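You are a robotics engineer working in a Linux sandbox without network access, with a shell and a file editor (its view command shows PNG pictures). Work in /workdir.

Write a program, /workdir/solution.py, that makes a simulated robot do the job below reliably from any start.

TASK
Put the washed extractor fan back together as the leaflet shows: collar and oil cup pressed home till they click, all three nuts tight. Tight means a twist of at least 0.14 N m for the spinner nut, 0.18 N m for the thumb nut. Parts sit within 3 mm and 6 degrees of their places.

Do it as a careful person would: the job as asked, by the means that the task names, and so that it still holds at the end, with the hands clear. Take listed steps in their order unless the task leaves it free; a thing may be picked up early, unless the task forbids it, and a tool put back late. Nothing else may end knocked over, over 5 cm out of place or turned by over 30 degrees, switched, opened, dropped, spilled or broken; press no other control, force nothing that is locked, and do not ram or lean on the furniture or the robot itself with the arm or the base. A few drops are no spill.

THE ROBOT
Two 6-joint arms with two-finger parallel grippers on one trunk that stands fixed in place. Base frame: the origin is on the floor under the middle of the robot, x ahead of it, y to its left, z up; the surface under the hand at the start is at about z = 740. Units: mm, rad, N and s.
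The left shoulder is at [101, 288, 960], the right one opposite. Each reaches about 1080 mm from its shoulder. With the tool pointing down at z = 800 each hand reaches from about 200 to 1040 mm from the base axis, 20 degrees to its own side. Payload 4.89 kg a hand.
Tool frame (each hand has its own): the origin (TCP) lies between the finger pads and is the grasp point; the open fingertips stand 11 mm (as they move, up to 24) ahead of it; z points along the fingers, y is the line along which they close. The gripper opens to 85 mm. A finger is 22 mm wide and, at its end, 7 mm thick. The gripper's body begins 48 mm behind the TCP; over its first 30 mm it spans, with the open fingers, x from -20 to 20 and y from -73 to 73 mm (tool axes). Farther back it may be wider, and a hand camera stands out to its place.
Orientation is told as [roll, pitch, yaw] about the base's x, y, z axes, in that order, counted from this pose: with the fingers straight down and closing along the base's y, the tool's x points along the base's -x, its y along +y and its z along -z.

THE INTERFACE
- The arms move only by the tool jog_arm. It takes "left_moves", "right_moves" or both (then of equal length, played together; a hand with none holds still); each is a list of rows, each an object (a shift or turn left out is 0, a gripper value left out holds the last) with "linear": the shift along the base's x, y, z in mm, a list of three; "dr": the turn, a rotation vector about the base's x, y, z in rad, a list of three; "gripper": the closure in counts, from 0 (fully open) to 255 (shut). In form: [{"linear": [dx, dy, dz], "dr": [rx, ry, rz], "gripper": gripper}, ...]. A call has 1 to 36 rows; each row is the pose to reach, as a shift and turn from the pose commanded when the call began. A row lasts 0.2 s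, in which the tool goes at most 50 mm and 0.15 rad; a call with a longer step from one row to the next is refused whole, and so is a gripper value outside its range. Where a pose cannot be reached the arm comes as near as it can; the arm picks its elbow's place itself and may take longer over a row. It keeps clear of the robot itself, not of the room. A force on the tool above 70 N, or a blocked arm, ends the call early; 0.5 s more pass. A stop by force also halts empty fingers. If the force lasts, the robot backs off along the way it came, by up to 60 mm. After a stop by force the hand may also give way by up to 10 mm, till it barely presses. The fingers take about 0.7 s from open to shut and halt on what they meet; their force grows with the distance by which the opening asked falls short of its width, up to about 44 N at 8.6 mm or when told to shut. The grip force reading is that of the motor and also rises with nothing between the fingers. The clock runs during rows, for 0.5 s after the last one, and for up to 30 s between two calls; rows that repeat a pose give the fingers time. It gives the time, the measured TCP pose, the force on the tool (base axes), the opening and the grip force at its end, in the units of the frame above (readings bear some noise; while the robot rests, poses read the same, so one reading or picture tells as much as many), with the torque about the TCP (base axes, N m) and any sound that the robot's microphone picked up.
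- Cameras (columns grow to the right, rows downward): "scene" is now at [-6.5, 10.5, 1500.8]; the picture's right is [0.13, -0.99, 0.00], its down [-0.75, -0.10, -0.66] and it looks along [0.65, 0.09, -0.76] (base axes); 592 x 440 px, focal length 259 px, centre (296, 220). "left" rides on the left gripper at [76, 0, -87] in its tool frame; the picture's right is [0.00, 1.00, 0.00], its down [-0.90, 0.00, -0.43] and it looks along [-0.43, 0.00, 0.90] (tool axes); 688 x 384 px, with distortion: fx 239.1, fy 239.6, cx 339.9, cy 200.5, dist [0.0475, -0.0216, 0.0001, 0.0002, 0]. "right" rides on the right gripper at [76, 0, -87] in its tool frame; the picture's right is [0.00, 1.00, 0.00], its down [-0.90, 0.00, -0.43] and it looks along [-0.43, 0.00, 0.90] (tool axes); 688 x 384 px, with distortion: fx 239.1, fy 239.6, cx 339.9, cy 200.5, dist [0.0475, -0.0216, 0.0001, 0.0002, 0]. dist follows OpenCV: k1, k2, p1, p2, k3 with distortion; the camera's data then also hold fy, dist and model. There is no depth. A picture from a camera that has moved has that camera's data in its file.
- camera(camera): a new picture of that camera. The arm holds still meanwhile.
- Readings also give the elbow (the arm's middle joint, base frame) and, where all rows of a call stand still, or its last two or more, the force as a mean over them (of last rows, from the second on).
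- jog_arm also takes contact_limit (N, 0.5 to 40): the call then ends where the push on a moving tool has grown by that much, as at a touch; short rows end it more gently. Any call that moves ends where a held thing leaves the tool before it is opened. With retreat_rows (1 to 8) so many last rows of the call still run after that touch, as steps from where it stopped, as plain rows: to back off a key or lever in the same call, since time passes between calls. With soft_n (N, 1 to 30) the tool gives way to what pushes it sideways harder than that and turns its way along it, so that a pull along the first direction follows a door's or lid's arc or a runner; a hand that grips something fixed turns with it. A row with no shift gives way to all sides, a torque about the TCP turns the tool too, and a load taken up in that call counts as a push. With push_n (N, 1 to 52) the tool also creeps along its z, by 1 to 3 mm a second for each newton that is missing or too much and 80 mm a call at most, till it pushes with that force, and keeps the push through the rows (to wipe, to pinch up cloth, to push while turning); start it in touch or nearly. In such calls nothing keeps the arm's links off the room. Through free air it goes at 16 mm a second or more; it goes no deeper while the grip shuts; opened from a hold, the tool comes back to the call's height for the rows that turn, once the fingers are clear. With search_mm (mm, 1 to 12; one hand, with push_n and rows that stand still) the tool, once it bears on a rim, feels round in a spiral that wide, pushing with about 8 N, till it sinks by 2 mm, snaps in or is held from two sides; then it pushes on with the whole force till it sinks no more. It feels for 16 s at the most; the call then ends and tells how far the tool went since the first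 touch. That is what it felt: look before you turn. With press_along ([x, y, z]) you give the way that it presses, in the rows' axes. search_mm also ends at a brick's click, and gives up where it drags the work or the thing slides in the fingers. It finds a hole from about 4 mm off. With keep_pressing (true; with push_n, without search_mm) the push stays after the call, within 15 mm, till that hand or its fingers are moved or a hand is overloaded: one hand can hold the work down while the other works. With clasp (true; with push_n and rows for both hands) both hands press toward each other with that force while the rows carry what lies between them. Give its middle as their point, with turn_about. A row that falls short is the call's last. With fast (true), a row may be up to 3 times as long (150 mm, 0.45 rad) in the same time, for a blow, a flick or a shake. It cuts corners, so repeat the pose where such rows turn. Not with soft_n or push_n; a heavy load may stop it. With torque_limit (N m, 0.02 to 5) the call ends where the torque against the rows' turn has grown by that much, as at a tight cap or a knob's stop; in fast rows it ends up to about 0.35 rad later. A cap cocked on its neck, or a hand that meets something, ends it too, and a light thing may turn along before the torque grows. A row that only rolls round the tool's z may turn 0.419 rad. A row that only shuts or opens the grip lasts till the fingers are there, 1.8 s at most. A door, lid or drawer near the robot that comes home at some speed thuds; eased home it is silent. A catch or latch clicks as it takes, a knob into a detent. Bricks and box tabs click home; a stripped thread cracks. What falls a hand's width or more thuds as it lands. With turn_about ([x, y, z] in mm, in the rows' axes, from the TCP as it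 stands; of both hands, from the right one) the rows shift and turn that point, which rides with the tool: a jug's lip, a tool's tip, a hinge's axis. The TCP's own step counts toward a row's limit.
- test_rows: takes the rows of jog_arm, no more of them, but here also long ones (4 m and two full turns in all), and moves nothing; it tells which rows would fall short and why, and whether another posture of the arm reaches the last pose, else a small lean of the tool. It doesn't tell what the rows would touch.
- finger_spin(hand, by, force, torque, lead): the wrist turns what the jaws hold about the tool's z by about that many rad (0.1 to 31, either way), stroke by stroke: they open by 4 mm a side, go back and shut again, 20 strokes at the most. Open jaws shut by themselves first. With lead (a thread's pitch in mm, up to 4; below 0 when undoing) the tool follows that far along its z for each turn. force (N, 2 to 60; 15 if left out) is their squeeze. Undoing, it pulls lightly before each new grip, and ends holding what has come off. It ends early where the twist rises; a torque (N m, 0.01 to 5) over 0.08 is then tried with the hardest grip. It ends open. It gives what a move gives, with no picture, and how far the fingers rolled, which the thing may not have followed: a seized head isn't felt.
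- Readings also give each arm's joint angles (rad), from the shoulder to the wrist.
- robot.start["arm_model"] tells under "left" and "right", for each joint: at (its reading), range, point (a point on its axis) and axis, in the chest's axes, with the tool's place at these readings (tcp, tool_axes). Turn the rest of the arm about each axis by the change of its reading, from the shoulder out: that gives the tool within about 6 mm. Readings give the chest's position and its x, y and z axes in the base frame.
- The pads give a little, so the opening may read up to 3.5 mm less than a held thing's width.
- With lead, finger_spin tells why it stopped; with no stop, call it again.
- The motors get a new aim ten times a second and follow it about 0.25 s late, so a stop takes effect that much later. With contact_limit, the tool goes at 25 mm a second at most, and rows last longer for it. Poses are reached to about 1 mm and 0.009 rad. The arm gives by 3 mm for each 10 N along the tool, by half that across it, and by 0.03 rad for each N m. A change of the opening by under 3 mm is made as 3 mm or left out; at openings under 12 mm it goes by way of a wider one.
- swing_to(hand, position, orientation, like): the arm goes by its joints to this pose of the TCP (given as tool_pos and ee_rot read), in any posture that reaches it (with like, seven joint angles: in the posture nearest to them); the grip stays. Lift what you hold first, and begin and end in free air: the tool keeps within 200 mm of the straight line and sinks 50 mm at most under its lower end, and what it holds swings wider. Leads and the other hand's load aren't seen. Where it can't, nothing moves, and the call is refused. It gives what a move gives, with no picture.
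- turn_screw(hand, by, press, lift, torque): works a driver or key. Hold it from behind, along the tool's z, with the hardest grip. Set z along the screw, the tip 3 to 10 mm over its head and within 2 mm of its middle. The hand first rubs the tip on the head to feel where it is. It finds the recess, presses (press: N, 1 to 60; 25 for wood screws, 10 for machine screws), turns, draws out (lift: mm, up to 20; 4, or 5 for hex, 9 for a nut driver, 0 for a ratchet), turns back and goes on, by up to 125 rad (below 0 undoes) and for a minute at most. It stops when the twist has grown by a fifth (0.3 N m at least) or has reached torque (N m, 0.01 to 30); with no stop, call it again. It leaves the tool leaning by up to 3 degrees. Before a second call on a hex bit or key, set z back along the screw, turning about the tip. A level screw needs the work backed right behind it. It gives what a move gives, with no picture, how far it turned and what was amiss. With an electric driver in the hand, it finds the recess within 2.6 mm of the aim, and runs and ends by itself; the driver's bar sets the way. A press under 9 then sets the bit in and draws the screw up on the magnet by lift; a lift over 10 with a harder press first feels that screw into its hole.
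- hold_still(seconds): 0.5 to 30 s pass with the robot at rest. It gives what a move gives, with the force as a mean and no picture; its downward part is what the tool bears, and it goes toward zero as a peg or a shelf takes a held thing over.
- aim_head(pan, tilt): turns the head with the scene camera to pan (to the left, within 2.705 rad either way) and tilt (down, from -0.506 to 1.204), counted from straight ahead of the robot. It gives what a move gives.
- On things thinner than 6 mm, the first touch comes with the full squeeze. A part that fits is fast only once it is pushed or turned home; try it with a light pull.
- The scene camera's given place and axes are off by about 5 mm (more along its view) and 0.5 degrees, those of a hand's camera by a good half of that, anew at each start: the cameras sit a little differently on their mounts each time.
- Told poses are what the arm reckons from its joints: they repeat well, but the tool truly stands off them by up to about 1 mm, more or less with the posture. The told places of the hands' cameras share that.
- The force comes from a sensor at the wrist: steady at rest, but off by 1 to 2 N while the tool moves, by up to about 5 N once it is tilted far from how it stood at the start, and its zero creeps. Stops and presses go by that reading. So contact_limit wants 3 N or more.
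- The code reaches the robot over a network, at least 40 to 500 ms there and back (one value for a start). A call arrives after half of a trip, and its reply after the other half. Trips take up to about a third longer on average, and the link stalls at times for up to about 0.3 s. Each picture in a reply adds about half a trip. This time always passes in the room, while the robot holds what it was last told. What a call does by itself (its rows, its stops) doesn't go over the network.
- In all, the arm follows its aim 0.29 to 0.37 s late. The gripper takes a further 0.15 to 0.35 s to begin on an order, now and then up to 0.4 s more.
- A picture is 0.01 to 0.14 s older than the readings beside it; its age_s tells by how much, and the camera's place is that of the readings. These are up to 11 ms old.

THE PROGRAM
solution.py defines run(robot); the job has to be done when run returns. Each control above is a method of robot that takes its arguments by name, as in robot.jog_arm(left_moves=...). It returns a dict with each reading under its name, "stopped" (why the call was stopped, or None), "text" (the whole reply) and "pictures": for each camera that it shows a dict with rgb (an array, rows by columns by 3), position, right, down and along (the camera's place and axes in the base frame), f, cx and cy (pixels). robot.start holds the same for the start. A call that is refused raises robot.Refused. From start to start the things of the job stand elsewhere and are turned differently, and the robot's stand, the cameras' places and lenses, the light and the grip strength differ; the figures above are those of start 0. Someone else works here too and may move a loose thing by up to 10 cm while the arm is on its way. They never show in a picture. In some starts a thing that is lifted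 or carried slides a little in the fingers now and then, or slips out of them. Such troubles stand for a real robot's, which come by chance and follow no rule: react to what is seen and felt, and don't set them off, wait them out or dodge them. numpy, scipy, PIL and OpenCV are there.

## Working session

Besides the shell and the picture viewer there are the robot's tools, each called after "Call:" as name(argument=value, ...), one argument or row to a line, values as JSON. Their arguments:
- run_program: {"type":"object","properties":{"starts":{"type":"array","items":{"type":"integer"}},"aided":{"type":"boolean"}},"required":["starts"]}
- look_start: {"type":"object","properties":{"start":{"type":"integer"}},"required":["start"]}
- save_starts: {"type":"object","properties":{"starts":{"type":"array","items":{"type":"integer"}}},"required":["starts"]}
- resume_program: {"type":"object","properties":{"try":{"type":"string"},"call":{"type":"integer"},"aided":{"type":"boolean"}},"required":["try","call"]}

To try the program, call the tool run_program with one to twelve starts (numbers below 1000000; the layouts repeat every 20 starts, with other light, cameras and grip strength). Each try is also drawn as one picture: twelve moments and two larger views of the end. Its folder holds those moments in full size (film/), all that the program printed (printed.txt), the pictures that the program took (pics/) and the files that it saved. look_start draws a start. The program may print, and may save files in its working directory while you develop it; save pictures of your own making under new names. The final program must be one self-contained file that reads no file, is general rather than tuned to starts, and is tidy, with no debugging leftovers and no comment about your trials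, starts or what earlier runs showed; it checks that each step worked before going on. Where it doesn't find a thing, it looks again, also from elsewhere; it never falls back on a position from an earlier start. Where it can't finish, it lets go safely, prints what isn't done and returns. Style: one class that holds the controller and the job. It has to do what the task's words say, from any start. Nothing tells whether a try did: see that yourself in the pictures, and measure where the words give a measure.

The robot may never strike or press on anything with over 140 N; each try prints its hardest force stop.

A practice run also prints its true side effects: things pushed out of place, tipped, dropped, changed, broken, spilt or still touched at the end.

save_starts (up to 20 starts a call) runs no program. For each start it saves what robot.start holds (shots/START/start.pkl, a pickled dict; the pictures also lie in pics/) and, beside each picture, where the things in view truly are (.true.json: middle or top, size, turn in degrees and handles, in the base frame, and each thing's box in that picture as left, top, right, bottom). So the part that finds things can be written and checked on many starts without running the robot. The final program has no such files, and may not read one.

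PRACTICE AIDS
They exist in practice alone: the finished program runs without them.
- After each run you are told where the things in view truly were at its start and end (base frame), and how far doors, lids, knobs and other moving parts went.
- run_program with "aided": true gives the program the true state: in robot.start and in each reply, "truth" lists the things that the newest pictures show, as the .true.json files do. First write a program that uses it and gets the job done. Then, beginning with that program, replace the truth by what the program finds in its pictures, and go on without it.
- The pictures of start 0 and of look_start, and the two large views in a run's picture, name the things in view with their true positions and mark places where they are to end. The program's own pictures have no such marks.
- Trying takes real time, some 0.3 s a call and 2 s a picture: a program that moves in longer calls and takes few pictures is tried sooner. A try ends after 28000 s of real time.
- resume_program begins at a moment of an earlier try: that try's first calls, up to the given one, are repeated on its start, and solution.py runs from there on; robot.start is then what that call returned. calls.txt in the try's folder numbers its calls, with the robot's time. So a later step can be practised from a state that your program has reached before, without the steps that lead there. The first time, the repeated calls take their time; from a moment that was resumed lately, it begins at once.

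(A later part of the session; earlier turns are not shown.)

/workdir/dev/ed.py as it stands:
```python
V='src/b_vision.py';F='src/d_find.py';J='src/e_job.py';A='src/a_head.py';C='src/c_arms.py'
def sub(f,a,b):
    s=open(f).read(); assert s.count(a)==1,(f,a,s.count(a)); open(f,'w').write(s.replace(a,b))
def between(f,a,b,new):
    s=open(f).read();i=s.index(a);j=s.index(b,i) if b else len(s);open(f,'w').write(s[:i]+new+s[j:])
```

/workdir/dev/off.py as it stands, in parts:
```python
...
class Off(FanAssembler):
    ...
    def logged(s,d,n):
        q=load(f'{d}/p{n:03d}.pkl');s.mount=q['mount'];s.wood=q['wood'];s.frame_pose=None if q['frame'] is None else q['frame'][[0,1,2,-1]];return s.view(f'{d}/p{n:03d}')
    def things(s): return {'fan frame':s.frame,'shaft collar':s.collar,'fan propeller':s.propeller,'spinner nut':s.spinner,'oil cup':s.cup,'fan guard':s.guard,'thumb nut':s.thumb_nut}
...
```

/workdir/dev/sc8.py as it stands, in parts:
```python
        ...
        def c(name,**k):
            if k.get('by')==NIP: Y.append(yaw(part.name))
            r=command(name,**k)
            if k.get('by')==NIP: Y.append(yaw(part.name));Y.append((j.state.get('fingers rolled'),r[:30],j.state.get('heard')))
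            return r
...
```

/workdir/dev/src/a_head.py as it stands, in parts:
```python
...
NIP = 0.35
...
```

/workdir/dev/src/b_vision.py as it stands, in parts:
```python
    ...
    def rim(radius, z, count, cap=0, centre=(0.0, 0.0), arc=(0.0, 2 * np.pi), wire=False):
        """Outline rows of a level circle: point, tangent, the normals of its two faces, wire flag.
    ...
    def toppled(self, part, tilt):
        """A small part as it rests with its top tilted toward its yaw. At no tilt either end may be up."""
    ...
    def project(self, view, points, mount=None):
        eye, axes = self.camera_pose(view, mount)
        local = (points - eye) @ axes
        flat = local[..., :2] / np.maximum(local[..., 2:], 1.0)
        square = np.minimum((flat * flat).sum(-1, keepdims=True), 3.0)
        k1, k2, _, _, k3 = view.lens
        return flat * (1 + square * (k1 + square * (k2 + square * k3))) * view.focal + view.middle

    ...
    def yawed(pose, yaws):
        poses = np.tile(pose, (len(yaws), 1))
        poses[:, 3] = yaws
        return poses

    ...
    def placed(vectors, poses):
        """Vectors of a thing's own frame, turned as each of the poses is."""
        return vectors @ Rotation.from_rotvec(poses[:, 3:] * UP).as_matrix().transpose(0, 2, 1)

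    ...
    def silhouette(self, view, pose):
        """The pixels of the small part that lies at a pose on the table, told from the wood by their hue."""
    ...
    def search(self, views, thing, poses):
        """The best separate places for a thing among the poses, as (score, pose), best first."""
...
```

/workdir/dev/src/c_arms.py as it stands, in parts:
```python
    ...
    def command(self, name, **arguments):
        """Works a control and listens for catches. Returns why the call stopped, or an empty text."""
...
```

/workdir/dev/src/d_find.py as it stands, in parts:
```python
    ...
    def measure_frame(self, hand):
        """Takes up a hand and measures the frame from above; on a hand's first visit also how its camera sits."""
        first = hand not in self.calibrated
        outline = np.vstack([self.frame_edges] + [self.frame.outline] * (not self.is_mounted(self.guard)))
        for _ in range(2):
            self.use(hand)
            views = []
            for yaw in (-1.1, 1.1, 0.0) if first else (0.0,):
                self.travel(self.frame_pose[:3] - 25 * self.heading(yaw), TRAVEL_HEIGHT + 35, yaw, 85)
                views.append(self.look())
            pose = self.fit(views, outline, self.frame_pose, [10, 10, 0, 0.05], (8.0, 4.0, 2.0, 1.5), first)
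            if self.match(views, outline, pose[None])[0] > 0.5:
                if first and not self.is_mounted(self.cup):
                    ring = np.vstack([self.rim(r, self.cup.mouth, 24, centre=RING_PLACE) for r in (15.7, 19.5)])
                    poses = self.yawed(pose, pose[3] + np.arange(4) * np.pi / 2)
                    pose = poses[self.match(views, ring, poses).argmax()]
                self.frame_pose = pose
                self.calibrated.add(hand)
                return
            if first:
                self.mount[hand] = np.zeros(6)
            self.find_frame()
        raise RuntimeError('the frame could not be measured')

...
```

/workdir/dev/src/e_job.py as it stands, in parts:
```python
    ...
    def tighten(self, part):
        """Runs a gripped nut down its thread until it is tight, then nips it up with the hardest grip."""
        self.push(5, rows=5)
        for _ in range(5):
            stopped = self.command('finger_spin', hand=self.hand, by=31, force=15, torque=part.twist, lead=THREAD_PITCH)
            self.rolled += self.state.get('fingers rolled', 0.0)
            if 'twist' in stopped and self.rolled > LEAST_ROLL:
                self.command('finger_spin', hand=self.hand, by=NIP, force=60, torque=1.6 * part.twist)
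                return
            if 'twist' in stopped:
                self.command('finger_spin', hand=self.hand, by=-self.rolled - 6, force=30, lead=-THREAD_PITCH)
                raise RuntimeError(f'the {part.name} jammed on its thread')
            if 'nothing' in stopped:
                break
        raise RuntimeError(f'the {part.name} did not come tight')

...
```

Call:
run_program(
  starts=[73,74,75,76,77,78],
  aided=true,
)

```text
start 73: the program ran to its end; ended at 1055 s after 273 calls; force stops 0; side effects: none; picture: runs/038_start73/film.png
truly, at the start (base frame, mm): fan frame middle [595.0, 4.0, 785.0], turned 58.0 degrees; fan propeller middle [790.0, -235.0, 756.0], turned -90.0 degrees; fan guard middle [768.0, 315.0, 774.0], turned 59.0 degrees; shaft collar middle [796.0, -18.0, 746.0], turned -138.0 degrees; spinner nut middle [615.0, -376.0, 753.0], turned -14.0 degrees; oil cup middle [604.0, -255.0, 755.0], turned -25.0 degrees; thumb nut middle [372.0, 198.0, 750.0], turned 2.0 degrees; thumb nut middle [485.0, 215.0, 750.0], turned 168.0 degrees; brass nut middle [607.0, 510.0, 749.0], turned -90.0 degrees; brass nut middle [687.0, 510.0, 749.0], turned -90.0 degrees; cross bar middle [647.0, 580.0, 748.0], turned 0.0 degrees
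truly, at the end (base frame, mm): fan frame middle [595.0, 4.0, 785.0], turned 58.0 degrees; fan propeller middle [597.0, 4.0, 802.0], turned -90.0 degrees; fan guard middle [595.0, 4.0, 834.0], turned 58.0 degrees; spinner nut middle [595.0, 4.0, 831.0], turned -15.0 degrees; oil cup middle [715.0, 33.0, 815.0], turned -25.0 degrees; thumb nut middle [624.0, -119.0, 815.0], turned -27.0 degrees; thumb nut middle [566.0, 128.0, 815.0], turned 136.0 degrees; chestnut dish middle [612.0, -490.0, 758.0], turned -50.0 degrees; omelette dish middle [612.0, -575.0, 758.0], turned 110.0 degrees; brass nut middle [607.0, 510.0, 749.0], turned -90.0 degrees; radish round middle [522.0, 696.0, 757.0], turned -90.0 degrees; fish cake dish middle [612.0, -660.0, 758.0], turned 30.0 degrees; cross bar middle [647.0, 580.0, 748.0], turned 0.0 degrees; brass nut middle [687.0, 510.0, 749.0], turned -90.0 degrees; lotus root dish middle [697.0, -490.0, 758.0], turned -170.0 degrees; roe dish middle [697.0, -575.0, 758.0], turned -130.0 degrees
TWIST spinner nut nip -5.0 left -2.0 (0.0, 'the twist at the wrist rose to', None) None
TWIST thumb nut nip -4.0 left -2.0 (0.07, 'the twist at the wrist rose to', None) None
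TWIST thumb nut nip -8.0 left -3.0 (0.14, 'the twist at the wrist rose to', None) None

start 74: the program ran to its end; ended at 1121 s after 339 calls; force stops 0; side effects: none; picture: runs/038_start74/film.png
truly, at the start (base frame, mm): fan frame middle [684.0, 87.0, 785.0], turned -93.0 degrees; fan propeller middle [699.0, -207.0, 756.0], turned 124.0 degrees; fan guard middle [764.0, 424.0, 774.0], turned -164.0 degrees; shaft collar middle [863.0, -10.0, 746.0], turned -82.0 degrees; spinner nut middle [484.0, 48.0, 753.0], turned 141.0 degrees; oil cup middle [536.0, 231.0, 755.0], turned 15.0 degrees; thumb nut middle [736.0, 241.0, 750.0], turned -144.0 degrees; thumb nut middle [836.0, 238.0, 750.0], turned -78.0 degrees; brass nut middle [607.0, 610.0, 749.0], turned -90.0 degrees; brass nut middle [687.0, 610.0, 749.0], turned -90.0 degrees; cross bar middle [647.0, 680.0, 748.0], turned 0.0 degrees; chestnut dish middle [612.0, -390.0, 758.0], turned -50.0 degrees; lotus root dish middle [697.0, -390.0, 758.0], turned -170.0 degrees; radish round middle [522.0, 796.0, 757.0], turned -90.0 degrees
truly, at the end (base frame, mm): fan frame middle [684.0, 88.0, 785.0], turned -93.0 degrees; fan propeller middle [682.0, 86.0, 802.0], turned 131.0 degrees; fan guard middle [684.0, 88.0, 834.0], turned -93.0 degrees; spinner nut middle [684.0, 88.0, 831.0], turned 140.0 degrees; oil cup middle [592.0, 5.0, 815.0], turned 15.0 degrees; thumb nut middle [599.0, 182.0, 815.0], turned -97.0 degrees; thumb nut middle [769.0, -7.0, 815.0], turned -113.0 degrees; fish cake dish middle [612.0, -560.0, 758.0], turned 30.0 degrees; omelette dish middle [612.0, -475.0, 758.0], turned 110.0 degrees; brass nut middle [607.0, 610.0, 749.0], turned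 -90.0 degrees; chestnut dish middle [612.0, -390.0, 758.0], turned -50.0 degrees; bean dish middle [697.0, -560.0, 758.0], turned -90.0 degrees; roe dish middle [697.0, -475.0, 758.0], turned -130.0 degrees; brass nut middle [687.0, 610.0, 749.0], turned -90.0 degrees; cross bar middle [647.0, 680.0, 748.0], turned 0.0 degrees; lotus root dish middle [697.0, -390.0, 758.0], turned -170.0 degrees
EVENT 80 163.9 None stopped in row 5 (right hand): the held thing left the tool; the commanded pose  [702.3, -205.8, 888.1]
Mishap: stopped in row 5 (right hand): the held thing left the tool; the commanded pose is now the measured one.
TWIST spinner nut nip -4.0 left 0.0 (0.0, 'the twist at the wrist rose to', None) None
EVENT 218 567.9 None stopped in row 5 (left hand): the held thing left the tool; the commanded pose i [762.9, 422.8, 936.7]
Mishap: stopped in row 5 (left hand): the held thing left the tool; the commanded pose is now the measured one.
TWIST thumb nut nip -8.0 left -2.0 (0.087, 'the twist at the wrist rose to', None) None
TWIST thumb nut nip -9.0 left 0.0 (0.087, 'the twist at the wrist rose to', None) None

start 75: the program ran to its end; ended at 1606 s after 565 calls; force stops 0; side effects: none; picture: runs/038_start75/film.png
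truly, at the start (base frame, mm): fan frame middle [668.0, -78.0, 785.0], turned -7.0 degrees; fan propeller middle [761.0, -346.0, 756.0], turned -107.0 degrees; fan guard middle [817.0, 188.0, 774.0], turned 12.0 degrees; shaft collar middle [690.0, -490.0, 746.0], turned 62.0 degrees; spinner nut middle [572.0, -346.0, 753.0], turned 105.0 degrees; oil cup middle [495.0, -320.0, 755.0], turned -2.0 degrees; thumb nut middle [394.0, -8.0, 750.0], turned 51.0 degrees; thumb nut middle [599.0, 228.0, 750.0], turned -79.0 degrees; brass nut middle [607.0, 410.0, 749.0], turned -90.0 degrees; brass nut middle [687.0, 410.0, 749.0], turned -90.0 degrees; chestnut dish middle [612.0, -590.0, 758.0], turned -50.0 degrees; cross bar middle [647.0, 480.0, 748.0], turned 0.0 degrees; lotus root dish middle [697.0, -590.0, 758.0], turned -170.0 degrees
truly, at the end (base frame, mm): fan frame middle [667.0, -79.0, 785.0], turned -7.0 degrees; fan propeller middle [669.0, -80.0, 802.0], turned -107.0 degrees; fan guard middle [668.0, -79.0, 834.0], turned -7.0 degrees; spinner nut middle [667.0, -79.0, 831.0], turned 108.0 degrees; oil cup middle [743.0, -176.0, 815.0], turned -16.0 degrees; thumb nut middle [767.0, -1.0, 815.0], turned 15.0 degrees; thumb nut middle [567.0, -158.0, 815.0], turned 102.0 degrees; radish round middle [522.0, 596.0, 757.0], turned -90.0 degrees; chestnut dish middle [612.0, -590.0, 758.0], turned -50.0 degrees; small cutting board middle [522.0, 670.0, 743.0], turned -90.0 degrees; brass nut middle [607.0, 410.0, 749.0], turned -90.0 degrees; cross bar middle [647.0, 480.0, 748.0], turned 0.0 degrees; omelette dish middle [612.0, -675.0, 758.0], turned 110.0 degrees; press tub middle [647.0, 670.0, 799.0], turned -90.0 degrees; lotus root dish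 middle [697.0, -590.0, 758.0], turned -170.0 degrees; brass nut middle [687.0, 410.0, 749.0], turned -90.0 degrees
TWIST spinner nut nip -5.0 left -2.0 (0.14, 'the twist at the wrist rose to', None) None
EVENT 214 599.7 thud stopped in row 7 (left hand): the held thing left the tool; the commanded pose i [600.2, 5.2, 911.4]
Mishap: stopped in row 7 (left hand): the held thing left the tool; the commanded pose is now the measured one.
EVENT 339 837.1 thud stopped in row 4 (left hand): the held thing left the tool; the commanded pose i [463.3, 60.0, 842.0]
Mishap: stopped in row 4 (left hand): the held thing left the tool; the commanded pose is now the measured one.
EVENT 380 908.2 thud stopped in row 10 (right hand): the held thing left the tool; the commanded pose [403.1, -108.9, 911.5]
Mishap: stopped in row 10 (right hand): the held thing left the tool; the commanded pose is now the measured one.
TWIST thumb nut nip -4.0 left -6.0 (0.0, 'the twist at the wrist rose to', None) None
TWIST thumb nut nip -8.0 left -7.0 (0.07, 'the twist at the wrist rose to', None) None

start 76: the program ran to its end; ended at 958 s after 264 calls; force stops 0; side effects: none; picture: runs/038_start76/film.png
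truly, at the start (base frame, mm): fan frame middle [771.0, 57.0, 785.0], turned -85.0 degrees; fan propeller middle [834.0, -201.0, 756.0], turned 2.0 degrees; fan guard middle [838.0, 384.0, 774.0], turned 34.0 degrees; shaft collar middle [590.0, -43.0, 746.0], turned 144.0 degrees; spinner nut middle [708.0, -184.0, 753.0], turned 143.0 degrees; oil cup middle [537.0, -76.0, 755.0], turned -83.0 degrees; thumb nut middle [651.0, 228.0, 750.0], turned 61.0 degrees; thumb nut middle [528.0, 157.0, 750.0], turned -144.0 degrees
truly, at the end (base frame, mm): fan frame middle [769.0, 56.0, 785.0], turned -85.0 degrees; fan propeller middle [770.0, 58.0, 802.0], turned 3.0 degrees; fan guard middle [769.0, 56.0, 834.0], turned 95.0 degrees; spinner nut middle [769.0, 56.0, 831.0], turned 142.0 degrees; oil cup middle [690.0, -39.0, 815.0], turned -83.0 degrees; thumb nut middle [672.0, 137.0, 815.0], turned 24.0 degrees; thumb nut middle [867.0, -26.0, 815.0], turned 179.0 degrees; omelette dish middle [662.0, -525.0, 758.0], turned 110.0 degrees; brass nut middle [657.0, 560.0, 749.0], turned -90.0 degrees; chestnut dish middle [662.0, -440.0, 758.0], turned -50.0 degrees; fish cake dish middle [662.0, -610.0, 758.0], turned 30.0 degrees; radish round middle [572.0, 746.0, 757.0], turned -90.0 degrees; cross bar middle [697.0, 630.0, 748.0], turned 0.0 degrees; roe dish middle [747.0, -525.0, 758.0], turned -130.0 degrees; brass nut middle [737.0, 560.0, 749.0], turned -90.0 degrees; lotus root dish middle [747.0, -440.0, 758.0], turned -170.0 degrees
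TWIST spinner nut nip -8.0 left -1.0 (0.0, 'the twist at the wrist rose to', None) None
TWIST thumb nut nip -13.0 left -5.0 (0.087, 'the twist at the wrist rose to', None) None
TWIST thumb nut nip -11.0 left -12.0 (0.175, 'the twist at the wrist rose to', None) None

start 77: the program ran to its end; ended at 947 s after 265 calls; force stops 0; side effects: none; picture: runs/038_start77/film.png
truly, at the start (base frame, mm): fan frame middle [633.0, -44.0, 785.0], turned -80.0 degrees; fan propeller middle [668.0, -390.0, 756.0], turned 37.0 degrees; fan guard middle [763.0, 241.0, 774.0], turned 13.0 degrees; shaft collar middle [511.0, -216.0, 746.0], turned 164.0 degrees; spinner nut middle [517.0, -396.0, 753.0], turned -30.0 degrees; oil cup middle [460.0, -160.0, 755.0], turned 151.0 degrees; thumb nut middle [579.0, 160.0, 750.0], turned -167.0 degrees; thumb nut middle [466.0, 91.0, 750.0], turned 75.0 degrees; brass nut middle [507.0, 460.0, 749.0], turned -90.0 degrees; brass nut middle [587.0, 460.0, 749.0], turned -90.0 degrees; chestnut dish middle [512.0, -540.0, 758.0], turned -50.0 degrees; leaflet middle [883.0, -115.0, 873.0], turned -90.0 degrees
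truly, at the end (base frame, mm): fan frame middle [632.0, -43.0, 785.0], turned -80.0 degrees; fan propeller middle [631.0, -41.0, 802.0], turned 37.0 degrees; fan guard middle [632.0, -43.0, 834.0], turned 100.0 degrees; spinner nut middle [632.0, -43.0, 831.0], turned -30.0 degrees; oil cup middle [561.0, -143.0, 815.0], turned 151.0 degrees; thumb nut middle [736.0, -117.0, 815.0], turned 159.0 degrees; thumb nut middle [529.0, 31.0, 815.0], turned 43.0 degrees; chestnut dish middle [512.0, -540.0, 758.0], turned -50.0 degrees; brass nut middle [507.0, 460.0, 749.0], turned -90.0 degrees; cross bar middle [547.0, 530.0, 748.0], turned 0.0 degrees; omelette dish middle [512.0, -625.0, 758.0], turned 110.0 degrees; lotus root dish middle [597.0, -540.0, 758.0], turned -170.0 degrees; brass nut middle [587.0, 460.0, 749.0], turned -90.0 degrees; radish round middle [422.0, 646.0, 757.0], turned -90.0 degrees; roe dish middle [597.0, -625.0, 758.0], turned -130.0 degrees; fish cake dish middle [512.0, -710.0, 758.0], turned 30.0 degrees
TWIST spinner nut nip -4.0 left 0.0 (0.0, 'the twist at the wrist rose to', None) None
TWIST thumb nut nip -9.0 left -3.0 (0.0, 'the twist at the wrist rose to', None) None
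TWIST thumb nut nip -12.0 left -1.0 (0.105, 'the twist at the wrist rose to', None) None

start 78: the program ran to its end; ended at 970 s after 275 calls; force stops 0; side effects: none; picture: runs/038_start78/film.png
truly, at the start (base frame, mm): fan frame middle [580.0, -134.0, 785.0], turned -107.0 degrees; fan propeller middle [677.0, -396.0, 756.0], turned 178.0 degrees; fan guard middle [644.0, 151.0, 774.0], turned 105.0 degrees; shaft collar middle [537.0, -385.0, 746.0], turned 95.0 degrees; spinner nut middle [454.0, -401.0, 753.0], turned 123.0 degrees; oil cup middle [286.0, -215.0, 755.0], turned -140.0 degrees; thumb nut middle [393.0, 143.0, 750.0], turned 101.0 degrees; thumb nut middle [392.0, 191.0, 750.0], turned -166.0 degrees; lotus root dish middle [597.0, -590.0, 758.0], turned -170.0 degrees; chestnut dish middle [512.0, -590.0, 758.0], turned -50.0 degrees; prawn dish middle [682.0, -590.0, 758.0], turned 70.0 degrees; brass nut middle [587.0, 410.0, 749.0], turned -90.0 degrees; brass nut middle [507.0, 410.0, 749.0], turned -90.0 degrees; roe dish middle [597.0, -675.0, 758.0], turned -130.0 degrees; omelette dish middle [512.0, -675.0, 758.0], turned 110.0 degrees; pea dish middle [682.0, -675.0, 758.0], turned -10.0 degrees
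truly, at the end (base frame, mm): fan frame middle [579.0, -133.0, 785.0], turned -107.0 degrees; fan propeller middle [578.0, -136.0, 802.0], turned 179.0 degrees; fan guard middle [579.0, -132.0, 834.0], turned 73.0 degrees; spinner nut middle [579.0, -133.0, 831.0], turned 174.0 degrees; oil cup middle [470.0, -191.0, 815.0], turned -136.0 degrees; thumb nut middle [519.0, -21.0, 815.0], turned 70.0 degrees; thumb nut middle [639.0, -245.0, 815.0], turned -142.0 degrees; chestnut dish middle [512.0, -590.0, 758.0], turned -50.0 degrees; radish round middle [422.0, 596.0, 757.0], turned -90.0 degrees; cross bar middle [547.0, 480.0, 748.0], turned 0.0 degrees; brass nut middle [507.0, 410.0, 749.0], turned -90.0 degrees; lotus root dish middle [597.0, -590.0, 758.0], turned -170.0 degrees; omelette dish middle [512.0, -675.0, 758.0], turned 110.0 degrees; brass nut middle [587.0, 410.0, 749.0], turned -90.0 degrees; press tub middle [547.0, 670.0, 799.0], turned -90.0 degrees; small cutting board middle [422.0, 670.0, 743.0], turned -90.0 degrees
TWIST spinner nut nip -8.0 left 0.0 (0.349, '', None) None
TWIST thumb nut nip -7.0 left -2.0 (0.14, 'the twist at the wrist rose to', None) None
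TWIST thumb nut nip -12.0 left -1.0 (0.087, 'the twist at the wrist rose to', None) None
```

```bash
cd /workdir/dev; python - <<'E'
from ed import *
sub(J,'''                self.command('finger_spin', hand=self.hand, by=NIP, force=60, torque=1.6 * part.twist)
''','''                for _ in range(2):
                    self.command('finger_spin', hand=self.hand, by=NIP, force=60, torque=1.6 * part.twist)
''')
E
awk '/install l \(guard\)|install r \(guard\)/{p=1} p' ../runs/038_start75/log.txt | grep -v "grip_plan\|measure_frame\|finger_spin\|contact_limit.: 6" | sed -E 's/ +/ /g' | cut -c1-200 | head -90
```

```text
 #197 p46 t572 install l (guard) -> None 
 #203 p48 t578 refine l (view thumb nut) -> [599.3 227.7 740. 0. ] s 0.52 fr 0.43 in [ -0.9 3.5 -170.3] err [ 0.3 -0.3 0. ] yaw 79.0 tilt 0
 #203 p48 t578 spot l (thumb nut) -> (thumb nut [599.3 227.7 740. 0. ]) TRUTH [([394.0, -8.0, 750.0], 0), ([599.0, 228.0, 750.0], 0)]
 #207 p49 t588 refine l (view thumb nut) -> [599.1 227.5 740. 0. ] s 0.53 fr 0.00 in [ -0.8 -0.4 -55.6] err [ 0.1 -0.5 0. ] yaw 79.0 tilt 0
 #209 p50 t591 refine l (view thumb nut) -> [599.5 227.5 740. 0. ] s 0.48 fr 0.00 in [ 0.6 0.1 -27.7] err [ 0.5 -0.5 0. ] yaw 79.0 tilt 0
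 #211 p50 t595 take l (thumb nut) -> True 
 #212 p50 t595 fetch l (thumb nut) -> None 
 #214 jog_arm t600 {} [600.2, 5.2, 911.4] [0.002, 0.0, 0.001] F [0.7, 0.6, -0.2] w 0.0 stopped in row 7 (left hand): the held thing left the tool thud 
 #214 p50 line_up (thumb nut [768.9 -2. 804.5 -7.6]) RAISED stopped in row 7 (left hand): the held thing left the tool; the commanded pose is now the measured one
 #216 p50 t603 recover l (thumb nut) -> None 
 #226 p53 t614 seen_on l (thumb nut) -> None TRUTH [([394.0, -8.0, 750.0], 0), ([569.0, 86.0, 754.0], 90)]
 #241 p58 t636 examine l (thumb nut) -> (thumb nut/90 [565.8 86.2 740. 180. ]) 
 #241 p58 t636 spot l (thumb nut) -> (thumb nut/90 [565.8 86.2 740. 180. ]) TRUTH [([394.0, -8.0, 750.0], 0), ([569.0, 86.0, 754.0], 90)]
 #245 p59 t646 refine l (view thumb nut/90) -> [567. 86.1 740. 180. ] s 0.54 fr 0.00 in [ 3.5 0. -61.4] err [-2. 0.1 4. ] yaw 88.0 tilt 90
 #247 p60 t650 refine l (view thumb nut/90) -> [567. 85.6 740. 180. ] s 0.48 fr 0.00 in [ 2.4 -0.1 -30.3] err [-2. -0.4 4. ] yaw 88.0 tilt 90
 #249 p60 t653 take l (thumb nut/90) -> True 
 #249 p60 t653 free_spot l (thumb nut) -> [482.5 30. 740. 0. ] 
 #253 jog_arm t664 {'contact_limit': 4} [483.0, 29.8, 769.9] [0.003, -0.004, -0.002] F [1.5, -0.4, 0.3] w 29.9 stopped in row 13 (left hand): touch None 
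 #255 p60 t668 set_down l (thumb nut) -> None 
 #268 p65 t687 examine l (thumb nut) -> (thumb nut/90 [483.1 30.7 740. 215. ]) 
 #268 p65 t687 spot l (thumb nut) -> (thumb nut/90 [483.1 30.7 740. 215. ]) TRUTH [([394.0, -8.0, 750.0], 0), ([485.0, 33.0, 754.0], 90)]
 #272 p66 t696 refine l (view thumb nut/90) -> [483.9 31.8 740. 215. ] s 0.56 fr 0.12 in [ 1.3 0.8 -61.5] err [-1.1 -1.2 4. ] yaw -88.0 tilt 90
 #274 p67 t700 refine l (view thumb nut/90) -> [484. 32.2 740. 215. ] s 0.49 fr 0.00 in [ 1.2 0.1 -30.2] err [-1. -0.8 4. ] yaw -88.0 tilt 90
 #276 p67 t704 take l (thumb nut/90) -> True 
 #276 p67 t704 free_spot l (thumb nut) -> [462.5 60. 740. 0. ] 
 #281 jog_arm t718 {'contact_limit': 4} [463.5, 60.4, 761.1] [-0.009, 1.131, 1.206] F [-1.5, 0.7, -4.4] w 25.9 stopped in row 16 (left hand): touch None 
 #284 p67 t726 tip_over l (thumb nut) -> None 
 #297 p72 t745 examine l (thumb nut) -> (thumb nut/54 [460.6 51.2 740. 135. ]) 
 #297 p72 t745 spot l (thumb nut) -> (thumb nut/54 [460.6 51.2 740. 135. ]) TRUTH [([394.0, -8.0, 750.0], 0), ([461.0, 52.0, 750.0], 0)]
 #301 p73 t755 refine l (view thumb nut/54) -> [460.3 51.8 740. 135. ] s 0.61 fr 0.00 in [ -0.4 -0.4 -64.2] err [-0.7 -0.2 0. ] yaw 82.0 tilt 0
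 #303 p74 t759 refine l (view thumb nut/54) -> [460.3 52. 740. 135. ] s 0.44 fr 0.00 in [ 0.2 0.2 -32.6] err [-0.7 0. 0. ] yaw 82.0 tilt 0
 #305 p74 t763 take l (thumb nut/54) -> True 
 #305 p74 t763 free_spot l (thumb nut) -> [462.5 60. 740. 0. ] 
 #310 jog_arm t779 {'contact_limit': 4} [462.8, 60.0, 763.9] [-0.002, 1.136, 1.196] F [-1.0, 0.4, -4.5] w 26.6 stopped in row 14 (left hand): touch None 
 #313 p74 t786 tip_over l (thumb nut) -> None 
 #326 p79 t806 examine l (thumb nut) -> (thumb nut/54 [449.4 40.6 740. 85. ]) 
 #326 p79 t806 spot l (thumb nut) -> (thumb nut/54 [449.4 40.6 740. 85. ]) TRUTH [([394.0, -8.0, 750.0], 0), ([450.0, 39.0, 753.0], 53)]
 #330 p80 t817 refine l (view thumb nut/54) -> [450.6 40.6 740. 85. ] s 0.56 fr 0.11 in [ 0.2 0.7 -64.8] err [0.6 1.6 6. ] yaw -80.0 tilt 53
 #332 p81 t820 refine l (view thumb nut/54) -> [450.6 40.9 740. 85. ] s 0.49 fr 0.00 in [ -0.1 0.2 -32.1] err [0.6 1.9 6. ] yaw -80.0 tilt 53
 #334 p81 t824 take l (thumb nut/54) -> True 
 #334 p81 t824 free_spot l (thumb nut) -> [462.5 60. 740. 0. ] 
 #339 jog_arm t837 {} [463.3, 60.0, 842.0] [-0.005, 1.138, 1.197] F [-1.2, 0.3, -5.5] w 0.0 stopped in row 4 (left hand): the held thing left the tool thud 
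 #339 p81 tip_over (thumb nut) RAISED stopped in row 4 (left hand): the held thing left the tool; the commanded pose is now the measured one
 #339 p81 fetch (thumb nut [90. 90.]) RAISED stopped in row 4 (left hand): the held thing left the tool; the commanded pose is now the measured one
 #341 p81 t842 recover l (thumb nut) -> None 
 #352 p84 t860 seen_on r (thumb nut) -> None TRUTH [([394.0, -8.0, 750.0], 0), ([436.0, -12.0, 750.0], 180)]
 #369 p89 t883 examine r (thumb nut) -> (thumb nut [433. -14.2 740. 45. ]) 
 #369 p89 t883 spot r (thumb nut) -> (thumb nut [433. -14.2 740. 45. ]) TRUTH [([394.0, -8.0, 750.0], 0), ([436.0, -12.0, 750.0], 180)]
 #373 p90 t893 refine r (view thumb nut) -> [435.4 -13.2 740. 0. ] s 0.26 fr 0.00 in [ 3. 1.1 -55.9] err [-0.6 -1.2 0. ] yaw 0.0 tilt 180
 #375 p91 t896 refine r (view thumb nut) -> [435.2 -12.8 740. 0. ] s 0.24 fr 0.00 in [ -0. 0.2 -27.4] err [-0.8 -0.8 0. ] yaw 0.0 tilt 180
 #375 p91 t896 is_upright r (view thumb nut) -> False 
 #377 p91 t900 take r (thumb nut) -> True 
 #377 p91 t900 free_spot r (thumb nut) -> [ 402.5 -110. 740. 0. ] 
 #380 jog_arm t908 {} [403.1, -108.9, 911.5] [-0.017, 1.138, -1.208] F [1.1, -2.2, 0.5] w 0.0 stopped in row 10 (right hand): the held thing left the tool thud 
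 #380 p91 tip_over (thumb nut) RAISED stopped in row 10 (right hand): the held thing left the tool; the commanded pose is now the measured one
 #380 p91 fetch (thumb nut [90. 90.]) RAISED stopped in row 10 (right hand): the held thing left the tool; the commanded pose is now the measured one
 #382 p91 t913 recover r (thumb nut) -> None 
 #392 p94 t926 seen_on r (thumb nut) -> None TRUTH [([394.0, -8.0, 750.0], 0), ([527.0, -420.0, 750.0], 180)]
 #407 p99 t949 examine r (thumb nut) -> (thumb nut [392.3 -9.6 740. 210. ]) 
 #407 p99 t949 spot r (thumb nut) -> (thumb nut [392.3 -9.6 740. 210. ]) TRUTH [([394.0, -8.0, 750.0], 0), ([527.0, -420.0, 750.0], 180)]
 #411 p100 t959 refine r (view thumb nut) -> [393.5 -9.6 740. 0. ] s 0.50 fr 0.00 in [ 1.9 0.1 -55.4] err [-0.5 -1.6 0. ] yaw -51.0 tilt 0
 #413 p101 t962 refine r (view thumb nut) -> [393.5 -9.4 740. 0. ] s 0.44 fr 0.00 in [ -0.3 0.2 -27.9] err [-0.5 -1.4 0. ] yaw -51.0 tilt 0
 #413 p101 t962 is_upright r (view thumb nut) -> True 
 #415 p101 t966 take r (thumb nut) -> True 
 #416 p101 t966 fetch r (thumb nut) -> None 
 #419 jog_arm t976 {'contact_limit': 8} [768.3, 0.2, 856.2] [-0.009, 0.0, 0.002] F [0.2, -0.4, 0.3] w 26.6 None None 
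 #420 p102 t976 refine r (view thumb nut) -> [768.6 -0.9 828.5 0. ] s 0.44 fr 0.64 in [ 0.4 0.4 -27.5] err [ 0.6 -0.9 0.5] yaw -52.0 tilt 1
 #422 p103 t978 refine r (view thumb nut) -> [768. -1.9 828.3 0. ] s 0.41 fr 0.65 in [ 0.2 0.2 -27.5] err [ 0. -0.9 0.3] yaw -52.0 tilt 1
 #422 p103 t978 line_up r (thumb nut) -> None 
 #423 jog_arm t982 {'contact_limit': 4} [768.6, -0.3, 839.9] [0.002, -0.001, 0.002] F [0.3, -0.4, 1.1] w 26.6 stopped in row 13 (right hand): touch None 
 #423 p103 t982 lower r (thumb nut) -> None foot 72.2
 #424 jog_arm t984 {'push_n': 5} [768.6, -0.3, 839.9] [0.002, -0.001, 0.002] F [-0.2, -1.0, 4.8] w 26.6 None None 
 #430 p105 t1169 tighten r (thumb nut) -> None foot 66.7
 #435 p106 t1179 install r (thumb nut) -> None 
 #447 p110 t1197 spot r (thumb nut) -> (thumb nut None) TRUTH [([768.0, 0.0, 815.0], 0), ([527.0, -420.0, 750.0], 180)]
 #462 p116 t1226 list_guesses r () -> None thumb nut[[522.0, -418.0]]
 #478 p121 t1256 examine r (thumb nut) -> (thumb nut [ 523.8 -421.9 740. 25. ]) 
 #478 p121 t1256 spot r (thumb nut) -> (thumb nut [ 523.8 -421.9 740. 25. ]) TRUTH [([768.0, 0.0, 815.0], 0), ([527.0, -420.0, 750.0], 180)]
 #482 p122 t1265 refine r (view thumb nut) -> [ 526.4 -420.7 740. 0. ] s 0.32 fr 0.00 in [ 2.8 1.2 -56.5] err [-0.6 -0.7 0. ] yaw 58.0 tilt 180
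 #484 p123 t1268 refine r (view thumb nut) -> [ 526. -420.7 740. 0. ] s 0.22 fr 0.00 in [ -0.1 0.6 -26.7] err [-1. -0.7 0. ] yaw 58.0 tilt 180
 #484 p123 t1268 is_upright r (view thumb nut) -> False 
 #486 p123 t1273 take r (thumb nut) -> True 
 #486 p123 t1273 free_spot r (thumb nut) -> [392.5 -90. 740. 0. ] 
 #491 jog_arm t1288 {'contact_limit': 4} [393.1, -88.7, 764.4] [0.002, 1.134, -1.201] F [1.4, -1.6, 3.1] w 27.4 stopped in row 16 (right hand): touch None 
 #494 p123 t1295 tip_over r (thumb nut) -> None 
 #507 p128 t1315 examine r (thumb nut) -> (thumb nut/90 [379.9 -81.3 740. 110. ]) 
 #507 p128 t1315 spot r (thumb nut) -> (thumb nut/90 [379.9 -81.3 740. 110. ]) TRUTH [([768.0, 0.0, 815.0], 0), ([381.0, -83.0, 754.0], 90)]
 #511 p129 t1326 refine r (view thumb nut/90) -> [380.5 -81.8 740. 110. ] s 0.61 fr 0.00 in [ 1. -0.2 -62. ] err [-0.5 1.2 4. ] yaw 89.0 tilt 90
 #513 p130 t1329 refine r (view thumb nut/90) -> [380.7 -82.2 740. 110. ] s 0.57 fr 0.00 in [ -0. 0.4 -29.9] err [-0.3 0.8 4. ] yaw 89.0 tilt 90
 #515 p130 t1333 take r (thumb nut/90) -> True 
```

```bash
cd /workdir/dev; cat > t30.py <<'E'
from off import *
import re
o=Off()
rows=[]
for f in sorted(glob.glob('../runs/02[2-9]*/log.txt')+glob.glob('../runs/03*/log.txt')):
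    d=f[:-8]
    for l in open(f):
        m=re.search(r' p(\d+) t\d+ examine \w \((thumb nut|oil cup|spinner nut)\) -> \(([^\[]*)\[\s*([-\d.]+)\s+([-\d.]+)',l)
        if not m: continue
        n=int(m[1]);name=m[2]
        try: views=[o.logged(d,k) for k in (n-2,n-1,n)]
        except Exception as e: continue
        xy=np.array([float(m[4]),float(m[5])]);T=[t for t in views[-1].truth if t['name']==name]
        if not T: continue
        t=min(T,key=lambda t:np.hypot(*(t['centre'][:2]-xy)))
        part=o.things()[name];pose=np.r_[views[-1].tcp[:2],740,0]
        ways=o.rim(1.0,0.0,36)[:,:2].T
        shapes=[o.toppled(part,np.radians(x)) for x in part.tilts];poses=o.yawed(pose,np.radians(np.arange(0,360,5)))
        M=np.zeros((3,len(shapes),len(poses)))
        for i,v in enumerate(views):
            seen=(o.silhouette(v,pose)@ways).max(0,initial=-1e4)
            for k,s in enumerate(shapes):
                drawn=(o.project(v,o.placed(s.hull,poses)+pose[:3])@ways).max(1)
                M[i,k]=np.linalg.norm(np.fft.rfft(seen-drawn)[:,2:8],axis=1)/18
        b=M.sum(0).min(1);c=b+0.4*(np.arange(len(b))>0);got=part.tilts[c.argmin()]
        tt=t['tilt'];want=0 if tt<15 or tt>165 else min(part.tilts[1:],key=lambda x:abs(x-min(tt,180-tt)))
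        rows.append((name,tt,got,want,b,d[8:],n))
        if got!=want or (name=='thumb nut' and want!=90): print('BAD' if got!=want else '   ',name,tt,got,b,M[:,0,0],d[8:],n)
print(len(rows))
E
python t30.py
```

```text
    thumb nut 0 0 [1.87 1.92 3.87] [0.67 0.51 0.68] 022_start3 109
    thumb nut 180 0 [1.99 2.03 3.89] [0.58 0.48 0.93] 022_start3 124
BAD thumb nut 90 54 [2.86 2.42 4.09] [0.65 0.98 1.24] 022_start3 146
    thumb nut 0 0 [2.21 1.82 3.91] [0.71 0.81 0.68] 024_start2 88
    thumb nut 0 0 [1.95 1.99 3.88] [0.73 0.54 0.68] 024_start2 96
    thumb nut 0 0 [1.91 1.95 3.95] [0.66 0.51 0.74] 024_start2 107
    thumb nut 180 0 [1.72 1.86 3.56] [0.57 0.49 0.67] 024_start3 105
    thumb nut 0 0 [1.97 1.59 3.8 ] [0.73 0.67 0.58] 024_start7 85
BAD thumb nut 0 54 [2.09 1.68 3.87] [0.84 0.69 0.56] 024_start7 91
BAD thumb nut 0 54 [2.24 1.78 3.91] [0.83 0.71 0.7 ] 024_start7 97
BAD thumb nut 0 54 [2.13 1.66 3.88] [0.77 0.74 0.63] 024_start7 103
BAD thumb nut 0 54 [2.02 1.57 3.89] [0.8  0.7  0.52] 024_start7 109
BAD thumb nut 0 54 [2.09 1.47 3.87] [0.8  0.73 0.57] 024_start7 115
    thumb nut 0 0 [2.   1.66 3.85] [0.75 0.71 0.54] 024_start7 121
    thumb nut 0 0 [1.89 1.72 3.85] [0.62 0.66 0.61] 024_start7 130
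    thumb nut 0 0 [12.88 13.42 13.32] [8.3  4.   0.58] 024_start7 141
    thumb nut 0 0 [ 9.73 10.01 10.07] [8.22 1.08 0.43] 024_start7 146
    thumb nut 0 0 [12.81 13.15 13.16] [8.33 3.93 0.55] 024_start7 152
BAD thumb nut 0 90 [18.15 17.72 16.89] [8.36 3.99 5.8 ] 024_start7 157
    thumb nut 0 0 [10.52 10.8  10.69] [8.5  1.25 0.78] 024_start7 162
    thumb nut 0 0 [ 9.9  10.35 10.29] [8.24 1.17 0.49] 024_start7 167
BAD thumb nut 0 90 [18.65 18.2  17.21] [8.53 3.79 6.33] 024_start7 173
    thumb nut 0 0 [10.29 10.52 10.55] [8.35 1.27 0.68] 024_start7 179
    thumb nut 0 0 [12.58 12.91 12.96] [8.27 3.82 0.48] 024_start7 184
    thumb nut 0 0 [12.45 13.12 12.91] [8.39 3.78 0.28] 024_start7 190
    thumb nut 0 0 [13.01 13.38 13.36] [8.39 4.01 0.6 ] 024_start7 196
    thumb nut 0 0 [12.69 13.28 13.1 ] [8.63 3.7  0.37] 024_start7 202
    thumb nut 0 0 [ 9.94 10.24 10.25] [8.44 1.06 0.43] 024_start7 208
    thumb nut 0 0 [12.61 13.01 12.83] [8.43 3.74 0.45] 024_start7 214
    thumb nut 0 0 [ 9.75 10.16 10.12] [8.26 0.95 0.54] 024_start7 223
    thumb nut 0 0 [12.65 12.97 12.86] [8.39 3.71 0.55] 024_start7 228
    thumb nut 0 0 [10.04 10.21 10.36] [8.45 1.08 0.52] 024_start7 234
BAD thumb nut 0 90 [18.1  17.68 16.75] [8.31 3.86 5.93] 024_start7 239
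    thumb nut 0 0 [ 9.89 10.26 10.35] [8.22 1.16 0.51] 024_start7 244
    thumb nut 0 0 [8.77 8.41 9.83] [7.3  0.99 0.48] 024_start7 249
BAD thumb nut 0 90 [18.02 17.55 16.7 ] [8.26 3.98 5.78] 024_start7 254
    thumb nut 0 0 [ 9.76 10.18 10.16] [8.09 1.03 0.64] 024_start7 259
    thumb nut 0 0 [ 9.63 10.11 10.18] [8.3  1.03 0.3 ] 024_start7 265
    thumb nut 0 0 [ 9.77 10.32 10.22] [8.46 0.9  0.4 ] 024_start7 271
    thumb nut 0 0 [12.82 13.27 13.14] [8.42 4.   0.39] 024_start7 277
    thumb nut 0 0 [ 9.88 10.37 10.43] [8.6  0.75 0.54] 024_start7 283
    thumb nut 0 0 [12.58 13.25 13.04] [8.51 3.71 0.37] 024_start7 288
BAD thumb nut 0 54 [2.4  1.55 3.59] [0.98 1.03 0.39] 024_start7 293
BAD thumb nut 0 54 [2.07 1.57 3.8 ] [0.78 0.86 0.43] 024_start7 302
    thumb nut 0 0 [ 9.72 10.09  9.84] [8.15 1.09 0.47] 024_start7 308
    thumb nut 0 0 [13.01 13.47 13.53] [8.35 4.02 0.64] 024_start7 314
BAD thumb nut 0 90 [18.67 18.26 17.32] [8.38 4.27 6.02] 024_start7 320
    thumb nut 0 0 [12.66 13.17 12.96] [8.42 3.82 0.42] 024_start7 326
    thumb nut 0 0 [12.99 13.67 13.47] [8.42 4.2  0.38] 024_start7 332
BAD thumb nut 0 90 [11.8  11.71 11.37] [7.23 4.15 0.42] 024_start7 338
BAD thumb nut 0 90 [15.07 14.84 14.64] [8.28 0.99 5.8 ] 024_start7 343
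    thumb nut 0 0 [ 9.84 10.14 10.16] [8.1  1.09 0.64] 024_start7 348
    thumb nut 0 0 [13.   13.23 13.39] [8.34 3.99 0.66] 024_start7 353
    thumb nut 0 0 [12.9  13.51 13.39] [8.43 4.03 0.43] 024_start7 359
    thumb nut 0 0 [13.07 13.23 13.35] [8.28 4.11 0.68] 024_start7 365
    thumb nut 0 0 [8.19 8.44 8.68] [6.72 1.01 0.46] 024_start7 371
    thumb nut 0 0 [8.43 8.45 9.55] [7.11 0.92 0.4 ] 024_start7 376
BAD thumb nut 0 90 [18.35 17.95 17.02] [8.44 3.87 6.04] 024_start7 385
    thumb nut 0 0 [12.95 13.67 13.59] [8.49 4.21 0.25] 024_start7 391
BAD thumb nut 0 90 [11.26 10.69 10.55] [1.25 3.97 6.04] 024_start7 397
    thumb nut 0 0 [12.96 13.41 13.46] [8.05 4.5  0.41] 024_start7 402
    thumb nut 0 0 [ 9.89 10.16 10.19] [8.26 1.05 0.58] 024_start7 408
BAD thumb nut 0 90 [18.31 17.93 16.97] [8.27 4.14 5.89] 024_start7 414
BAD thumb nut 0 90 [18.29 17.88 16.92] [8.36 3.94 5.99] 024_start7 419
    thumb nut 0 0 [12.97 13.59 13.34] [8.52 4.08 0.37] 024_start7 424
    thumb nut 0 0 [ 9.64 10.18 10.22] [8.34 1.01 0.29] 024_start7 430
BAD thumb nut 0 54 [2.52 1.81 3.47] [1.1  0.86 0.55] 024_start7 436
    thumb nut 0 0 [2.15 1.91 3.75] [0.76 0.95 0.44] 024_start7 442
    thumb nut 0 0 [ 9.85 10.16 10.21] [8.45 0.86 0.54] 024_start7 447
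    thumb nut 0 0 [ 9.88 10.33 10.13] [8.48 1.01 0.38] 024_start7 453
BAD thumb nut 0 54 [2.42 1.68 3.79] [1.04 0.89 0.49] 024_start7 459
BAD spinner nut 180 90 [18.83 17.14] [7.59 5.87 5.37] 025_start12 57
BAD spinner nut 180 90 [18.96 17.22] [7.61 5.95 5.4 ] 025_start12 63
BAD spinner nut 180 90 [18.56 17.14] [7.42 5.81 5.33] 025_start12 69
BAD spinner nut 180 90 [18.28 17.09] [7.2  5.64 5.45] 025_start12 74
BAD spinner nut 180 90 [18.66 17.14] [7.43 5.88 5.34] 025_start12 80
BAD spinner nut 180 90 [19.6  18.59] [8.2  6.85 4.55] 025_start12 88
BAD spinner nut 180 90 [20.02 18.23] [7.27 6.02 6.73] 025_start12 98
BAD spinner nut 180 90 [20.22 18.31] [7.64 5.25 7.32] 025_start12 108
BAD spinner nut 180 90 [19.82 18.04] [7.53 5.27 7.02] 025_start12 118
BAD spinner nut 180 90 [20.13 18.27] [7.66 5.38 7.09] 025_start12 128
    thumb nut 0 0 [2.37 1.98 3.99] [0.67 0.78 0.91] 025_start19 118
    thumb nut 53 54 [3.18 1.61 3.02] [1.52 0.67 0.99] 025_start19 125
    thumb nut 0 0 [2.04 1.82 4.09] [0.73 0.7  0.61] 025_start19 132
    thumb nut 0 0 [1.75 1.99 3.84] [0.63 0.5  0.63] 025_start19 144
    thumb nut 180 0 [1.91 1.97 3.56] [0.69 0.58 0.64] 025_start19 165
    thumb nut 0 0 [1.92 1.7  3.9 ] [0.57 0.69 0.66] 025_start19 179
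BAD spinner nut 0 90 [18.51 16.77] [6.87 5.94 5.71] 025_start3 44
BAD spinner nut 0 90 [27.76 23.63] [ 9.02 10.73  8.01] 025_start3 50
BAD spinner nut 0 90 [27.78 23.79] [ 9.65 10.31  7.83] 025_start3 56
BAD spinner nut 0 90 [27.97 23.95] [ 9.92 10.28  7.77] 025_start3 62
BAD spinner nut 0 90 [28.37 24.3 ] [10.08 10.48  7.82] 025_start3 68
BAD spinner nut 0 90 [28.45 24.37] [10.2  10.45  7.81] 025_start3 73
BAD spinner nut 0 90 [28.65 24.53] [10.29 10.44  7.92] 025_start3 78
BAD spinner nut 0 90 [27.02 23.13] [9.78 9.74 7.5 ] 025_start3 83
BAD spinner nut 0 90 [28.5  24.38] [10.31 10.34  7.86] 025_start3 88
BAD spinner nut 0 90 [28.62 24.48] [10.44 10.32  7.87] 025_start3 93
BAD spinner nut 0 90 [28.4  24.32] [10.28 10.32  7.81] 025_start3 98
BAD spinner nut 0 90 [28.75 24.6 ] [10.38 10.35  8.03] 025_start3 103
BAD spinner nut 0 90 [27.3  23.26] [ 8.94 10.41  7.95] 025_start3 111
BAD spinner nut 0 90 [28.6  24.46] [10.29 10.39  7.92] 025_start3 116
BAD spinner nut 0 90 [28.28 24.21] [10.29 10.26  7.73] 025_start3 122
BAD spinner nut 0 90 [28.83 24.64] [10.36 10.42  8.05] 025_start3 127
BAD spinner nut 0 90 [27.44 23.37] [ 8.93 10.36  8.15] 025_start3 132
BAD spinner nut 0 90 [28.68 24.53] [10.25 10.42  8.02] 025_start3 137
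BAD spinner nut 0 90 [28.65 24.55] [10.35 10.44  7.86] 025_start3 142
BAD spinner nut 0 90 [28.38 24.26] [10.19 10.37  7.82] 025_start3 147
BAD spinner nut 0 90 [26.4  22.59] [9.55 9.47 7.39] 025_start3 152
BAD spinner nut 0 90 [27.25 23.16] [ 8.82 10.36  8.07] 025_start3 157
BAD spinner nut 0 90 [27.39 23.34] [ 8.9  10.43  8.06] 025_start3 162
BAD spinner nut 0 90 [28.43 24.32] [10.31 10.34  7.78] 025_start3 167
BAD spinner nut 0 90 [28.39 24.29] [10.24 10.36  7.79] 025_start3 172
BAD spinner nut 0 90 [28.33 24.25] [10.2  10.37  7.76] 025_start3 178
BAD spinner nut 0 90 [28.85 24.69] [10.33 10.46  8.07] 025_start3 186
BAD spinner nut 0 90 [28.53 24.43] [10.25 10.4   7.88] 025_start3 191
BAD spinner nut 0 90 [27.23 23.19] [ 8.81 10.36  8.07] 025_start3 196
BAD spinner nut 0 90 [28.3  24.22] [10.32 10.25  7.73] 025_start3 201
BAD spinner nut 0 90 [28.27 24.18] [10.2  10.26  7.8 ] 025_start3 206
BAD spinner nut 0 90 [28.8  24.64] [10.24 10.44  8.11] 025_start3 211
BAD spinner nut 0 90 [28.32 24.26] [10.2  10.36  7.76] 025_start3 216
BAD spinner nut 0 90 [28.56 24.46] [10.34 10.41  7.81] 025_start3 221
BAD spinner nut 0 90 [28.41 24.32] [10.28 10.36  7.77] 025_start3 227
BAD spinner nut 0 90 [28.5 24.4] [10.28 10.37  7.85] 025_start3 232
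BAD spinner nut 0 90 [28.52 24.42] [10.24 10.45  7.83] 025_start3 238
BAD spinner nut 0 90 [28.45 24.35] [10.23 10.38  7.84] 025_start3 243
BAD spinner nut 0 90 [28.22 24.14] [10.18 10.28  7.76] 025_start3 249
BAD spinner nut 0 90 [28.51 24.41] [10.24 10.41  7.86] 025_start3 255
BAD spinner nut 0 90 [28.34 24.25] [10.15 10.4   7.8 ] 025_start3 263
BAD spinner nut 0 90 [28.58 24.46] [10.31 10.44  7.83] 025_start3 268
BAD spinner nut 0 90 [28.37 24.24] [10.2  10.35  7.82] 025_start3 273
BAD spinner nut 0 90 [28.64 24.52] [10.33 10.37  7.94] 025_start3 278
BAD spinner nut 0 90 [28.37 24.29] [10.26 10.35  7.76] 025_start3 284
BAD spinner nut 0 90 [28.68 24.53] [10.2  10.45  8.03] 025_start3 289
BAD spinner nut 0 90 [27.32 23.27] [ 8.84 10.36  8.13] 025_start3 294
BAD spinner nut 0 90 [28.7  24.55] [10.22 10.41  8.07] 025_start3 299
BAD spinner nut 0 90 [28.49 24.41] [10.29 10.36  7.84] 025_start3 304
BAD spinner nut 0 90 [28.47 24.33] [10.21 10.39  7.88] 025_start3 309
BAD spinner nut 0 90 [28.51 24.41] [10.31 10.4   7.8 ] 025_start3 314
BAD spinner nut 0 90 [28.56 24.46] [10.29 10.43  7.84] 025_start3 320
BAD spinner nut 0 90 [28.4  24.31] [10.18 10.4   7.82] 025_start3 326
BAD spinner nut 0 90 [28.4  24.33] [10.19 10.38  7.82] 025_start3 332
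BAD spinner nut 0 90 [7.88 7.37] [2.96 3.1  1.82] 025_start7 56
    thumb nut 0 0 [1.93 1.86 3.87] [0.69 0.58 0.66] 026_start3 341
    thumb nut 0 0 [2.18 1.82 4.01] [0.81 0.76 0.61] 026_start7 134
BAD thumb nut 0 54 [2.15 1.63 3.9 ] [0.85 0.72 0.59] 026_start7 143
    thumb nut 0 0 [1.89 1.53 3.94] [0.75 0.75 0.4 ] 026_start7 149
BAD thumb nut 180 54 [18.98 18.11 18.82] [10.47  7.85  0.66] 026_start7 160
BAD thumb nut 180 54 [12.06 11.39 12.48] [10.41  0.96  0.68] 026_start7 165
    thumb nut 0 0 [1.9  1.88 4.13] [0.64 0.56 0.71] 026_start7 179
    thumb nut 0 0 [1.98 1.79 4.16] [0.69 0.64 0.64] 027_start33 68
BAD spinner nut 90 0 [17.26 17.1 ] [6.94 8.6  1.73] 029_start27 74
    thumb nut 180 0 [1.84 2.04 3.59] [0.66 0.67 0.51] 030_start5 72
    thumb nut 0 0 [1.98 1.81 3.7 ] [0.77 0.47 0.75] 030_start5 86
    thumb nut 0 0 [1.88 1.88 3.88] [0.54 0.59 0.75] 030_start5 97
    thumb nut 0 0 [1.89 1.75 3.76] [0.62 0.63 0.64] 030_start5 108
BAD thumb nut 90 54 [19.81 18.08 18.87] [11.47  6.34  2.  ] 030_start6 72
BAD thumb nut 90 54 [19.97 18.26 18.95] [11.51  6.3   2.16] 030_start6 77
BAD thumb nut 90 54 [19.13 17.56 18.29] [11.27  6.16  1.7 ] 030_start6 82
BAD thumb nut 90 54 [19.79 18.16 18.86] [11.67  6.19  1.94] 030_start6 92
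BAD thumb nut 90 54 [19.62 17.91 18.62] [11.4   6.12  2.1 ] 030_start6 97
BAD thumb nut 90 54 [19.49 17.85 18.58] [11.45  6.09  1.94] 030_start6 102
BAD thumb nut 90 54 [19.87 18.12 18.83] [11.61  6.12  2.13] 030_start6 107
BAD thumb nut 90 54 [19.41 17.84 18.53] [11.5   5.82  2.09] 030_start6 112
BAD thumb nut 90 54 [19.61 17.95 18.71] [11.4   6.55  1.66] 030_start6 117
BAD thumb nut 90 54 [19.18 17.56 18.22] [11.33  5.91  1.94] 030_start6 122
BAD thumb nut 90 54 [19.88 18.21 18.94] [11.52  6.44  1.93] 030_start6 127
BAD spinner nut 0 90 [19.28 14.26] [5.1  7.74 6.45] 032_start65 33
    thumb nut 0 0 [2.09 1.76 3.89] [0.56 0.72 0.81] 038_start75 72
    thumb nut 53 54 [2.97 1.5  3.16] [0.62 1.39 0.96] 038_start75 79
    thumb nut 180 0 [1.5  1.94 3.77] [0.46 0.42 0.62] 038_start75 89
    thumb nut 0 0 [1.87 1.72 3.94] [0.46 0.68 0.72] 038_start75 99
    thumb nut 180 0 [1.82 2.05 3.97] [0.6  0.34 0.88] 038_start75 121
    thumb nut 0 0 [1.79 1.78 3.9 ] [0.48 0.6  0.71] 038_start75 135
281
```

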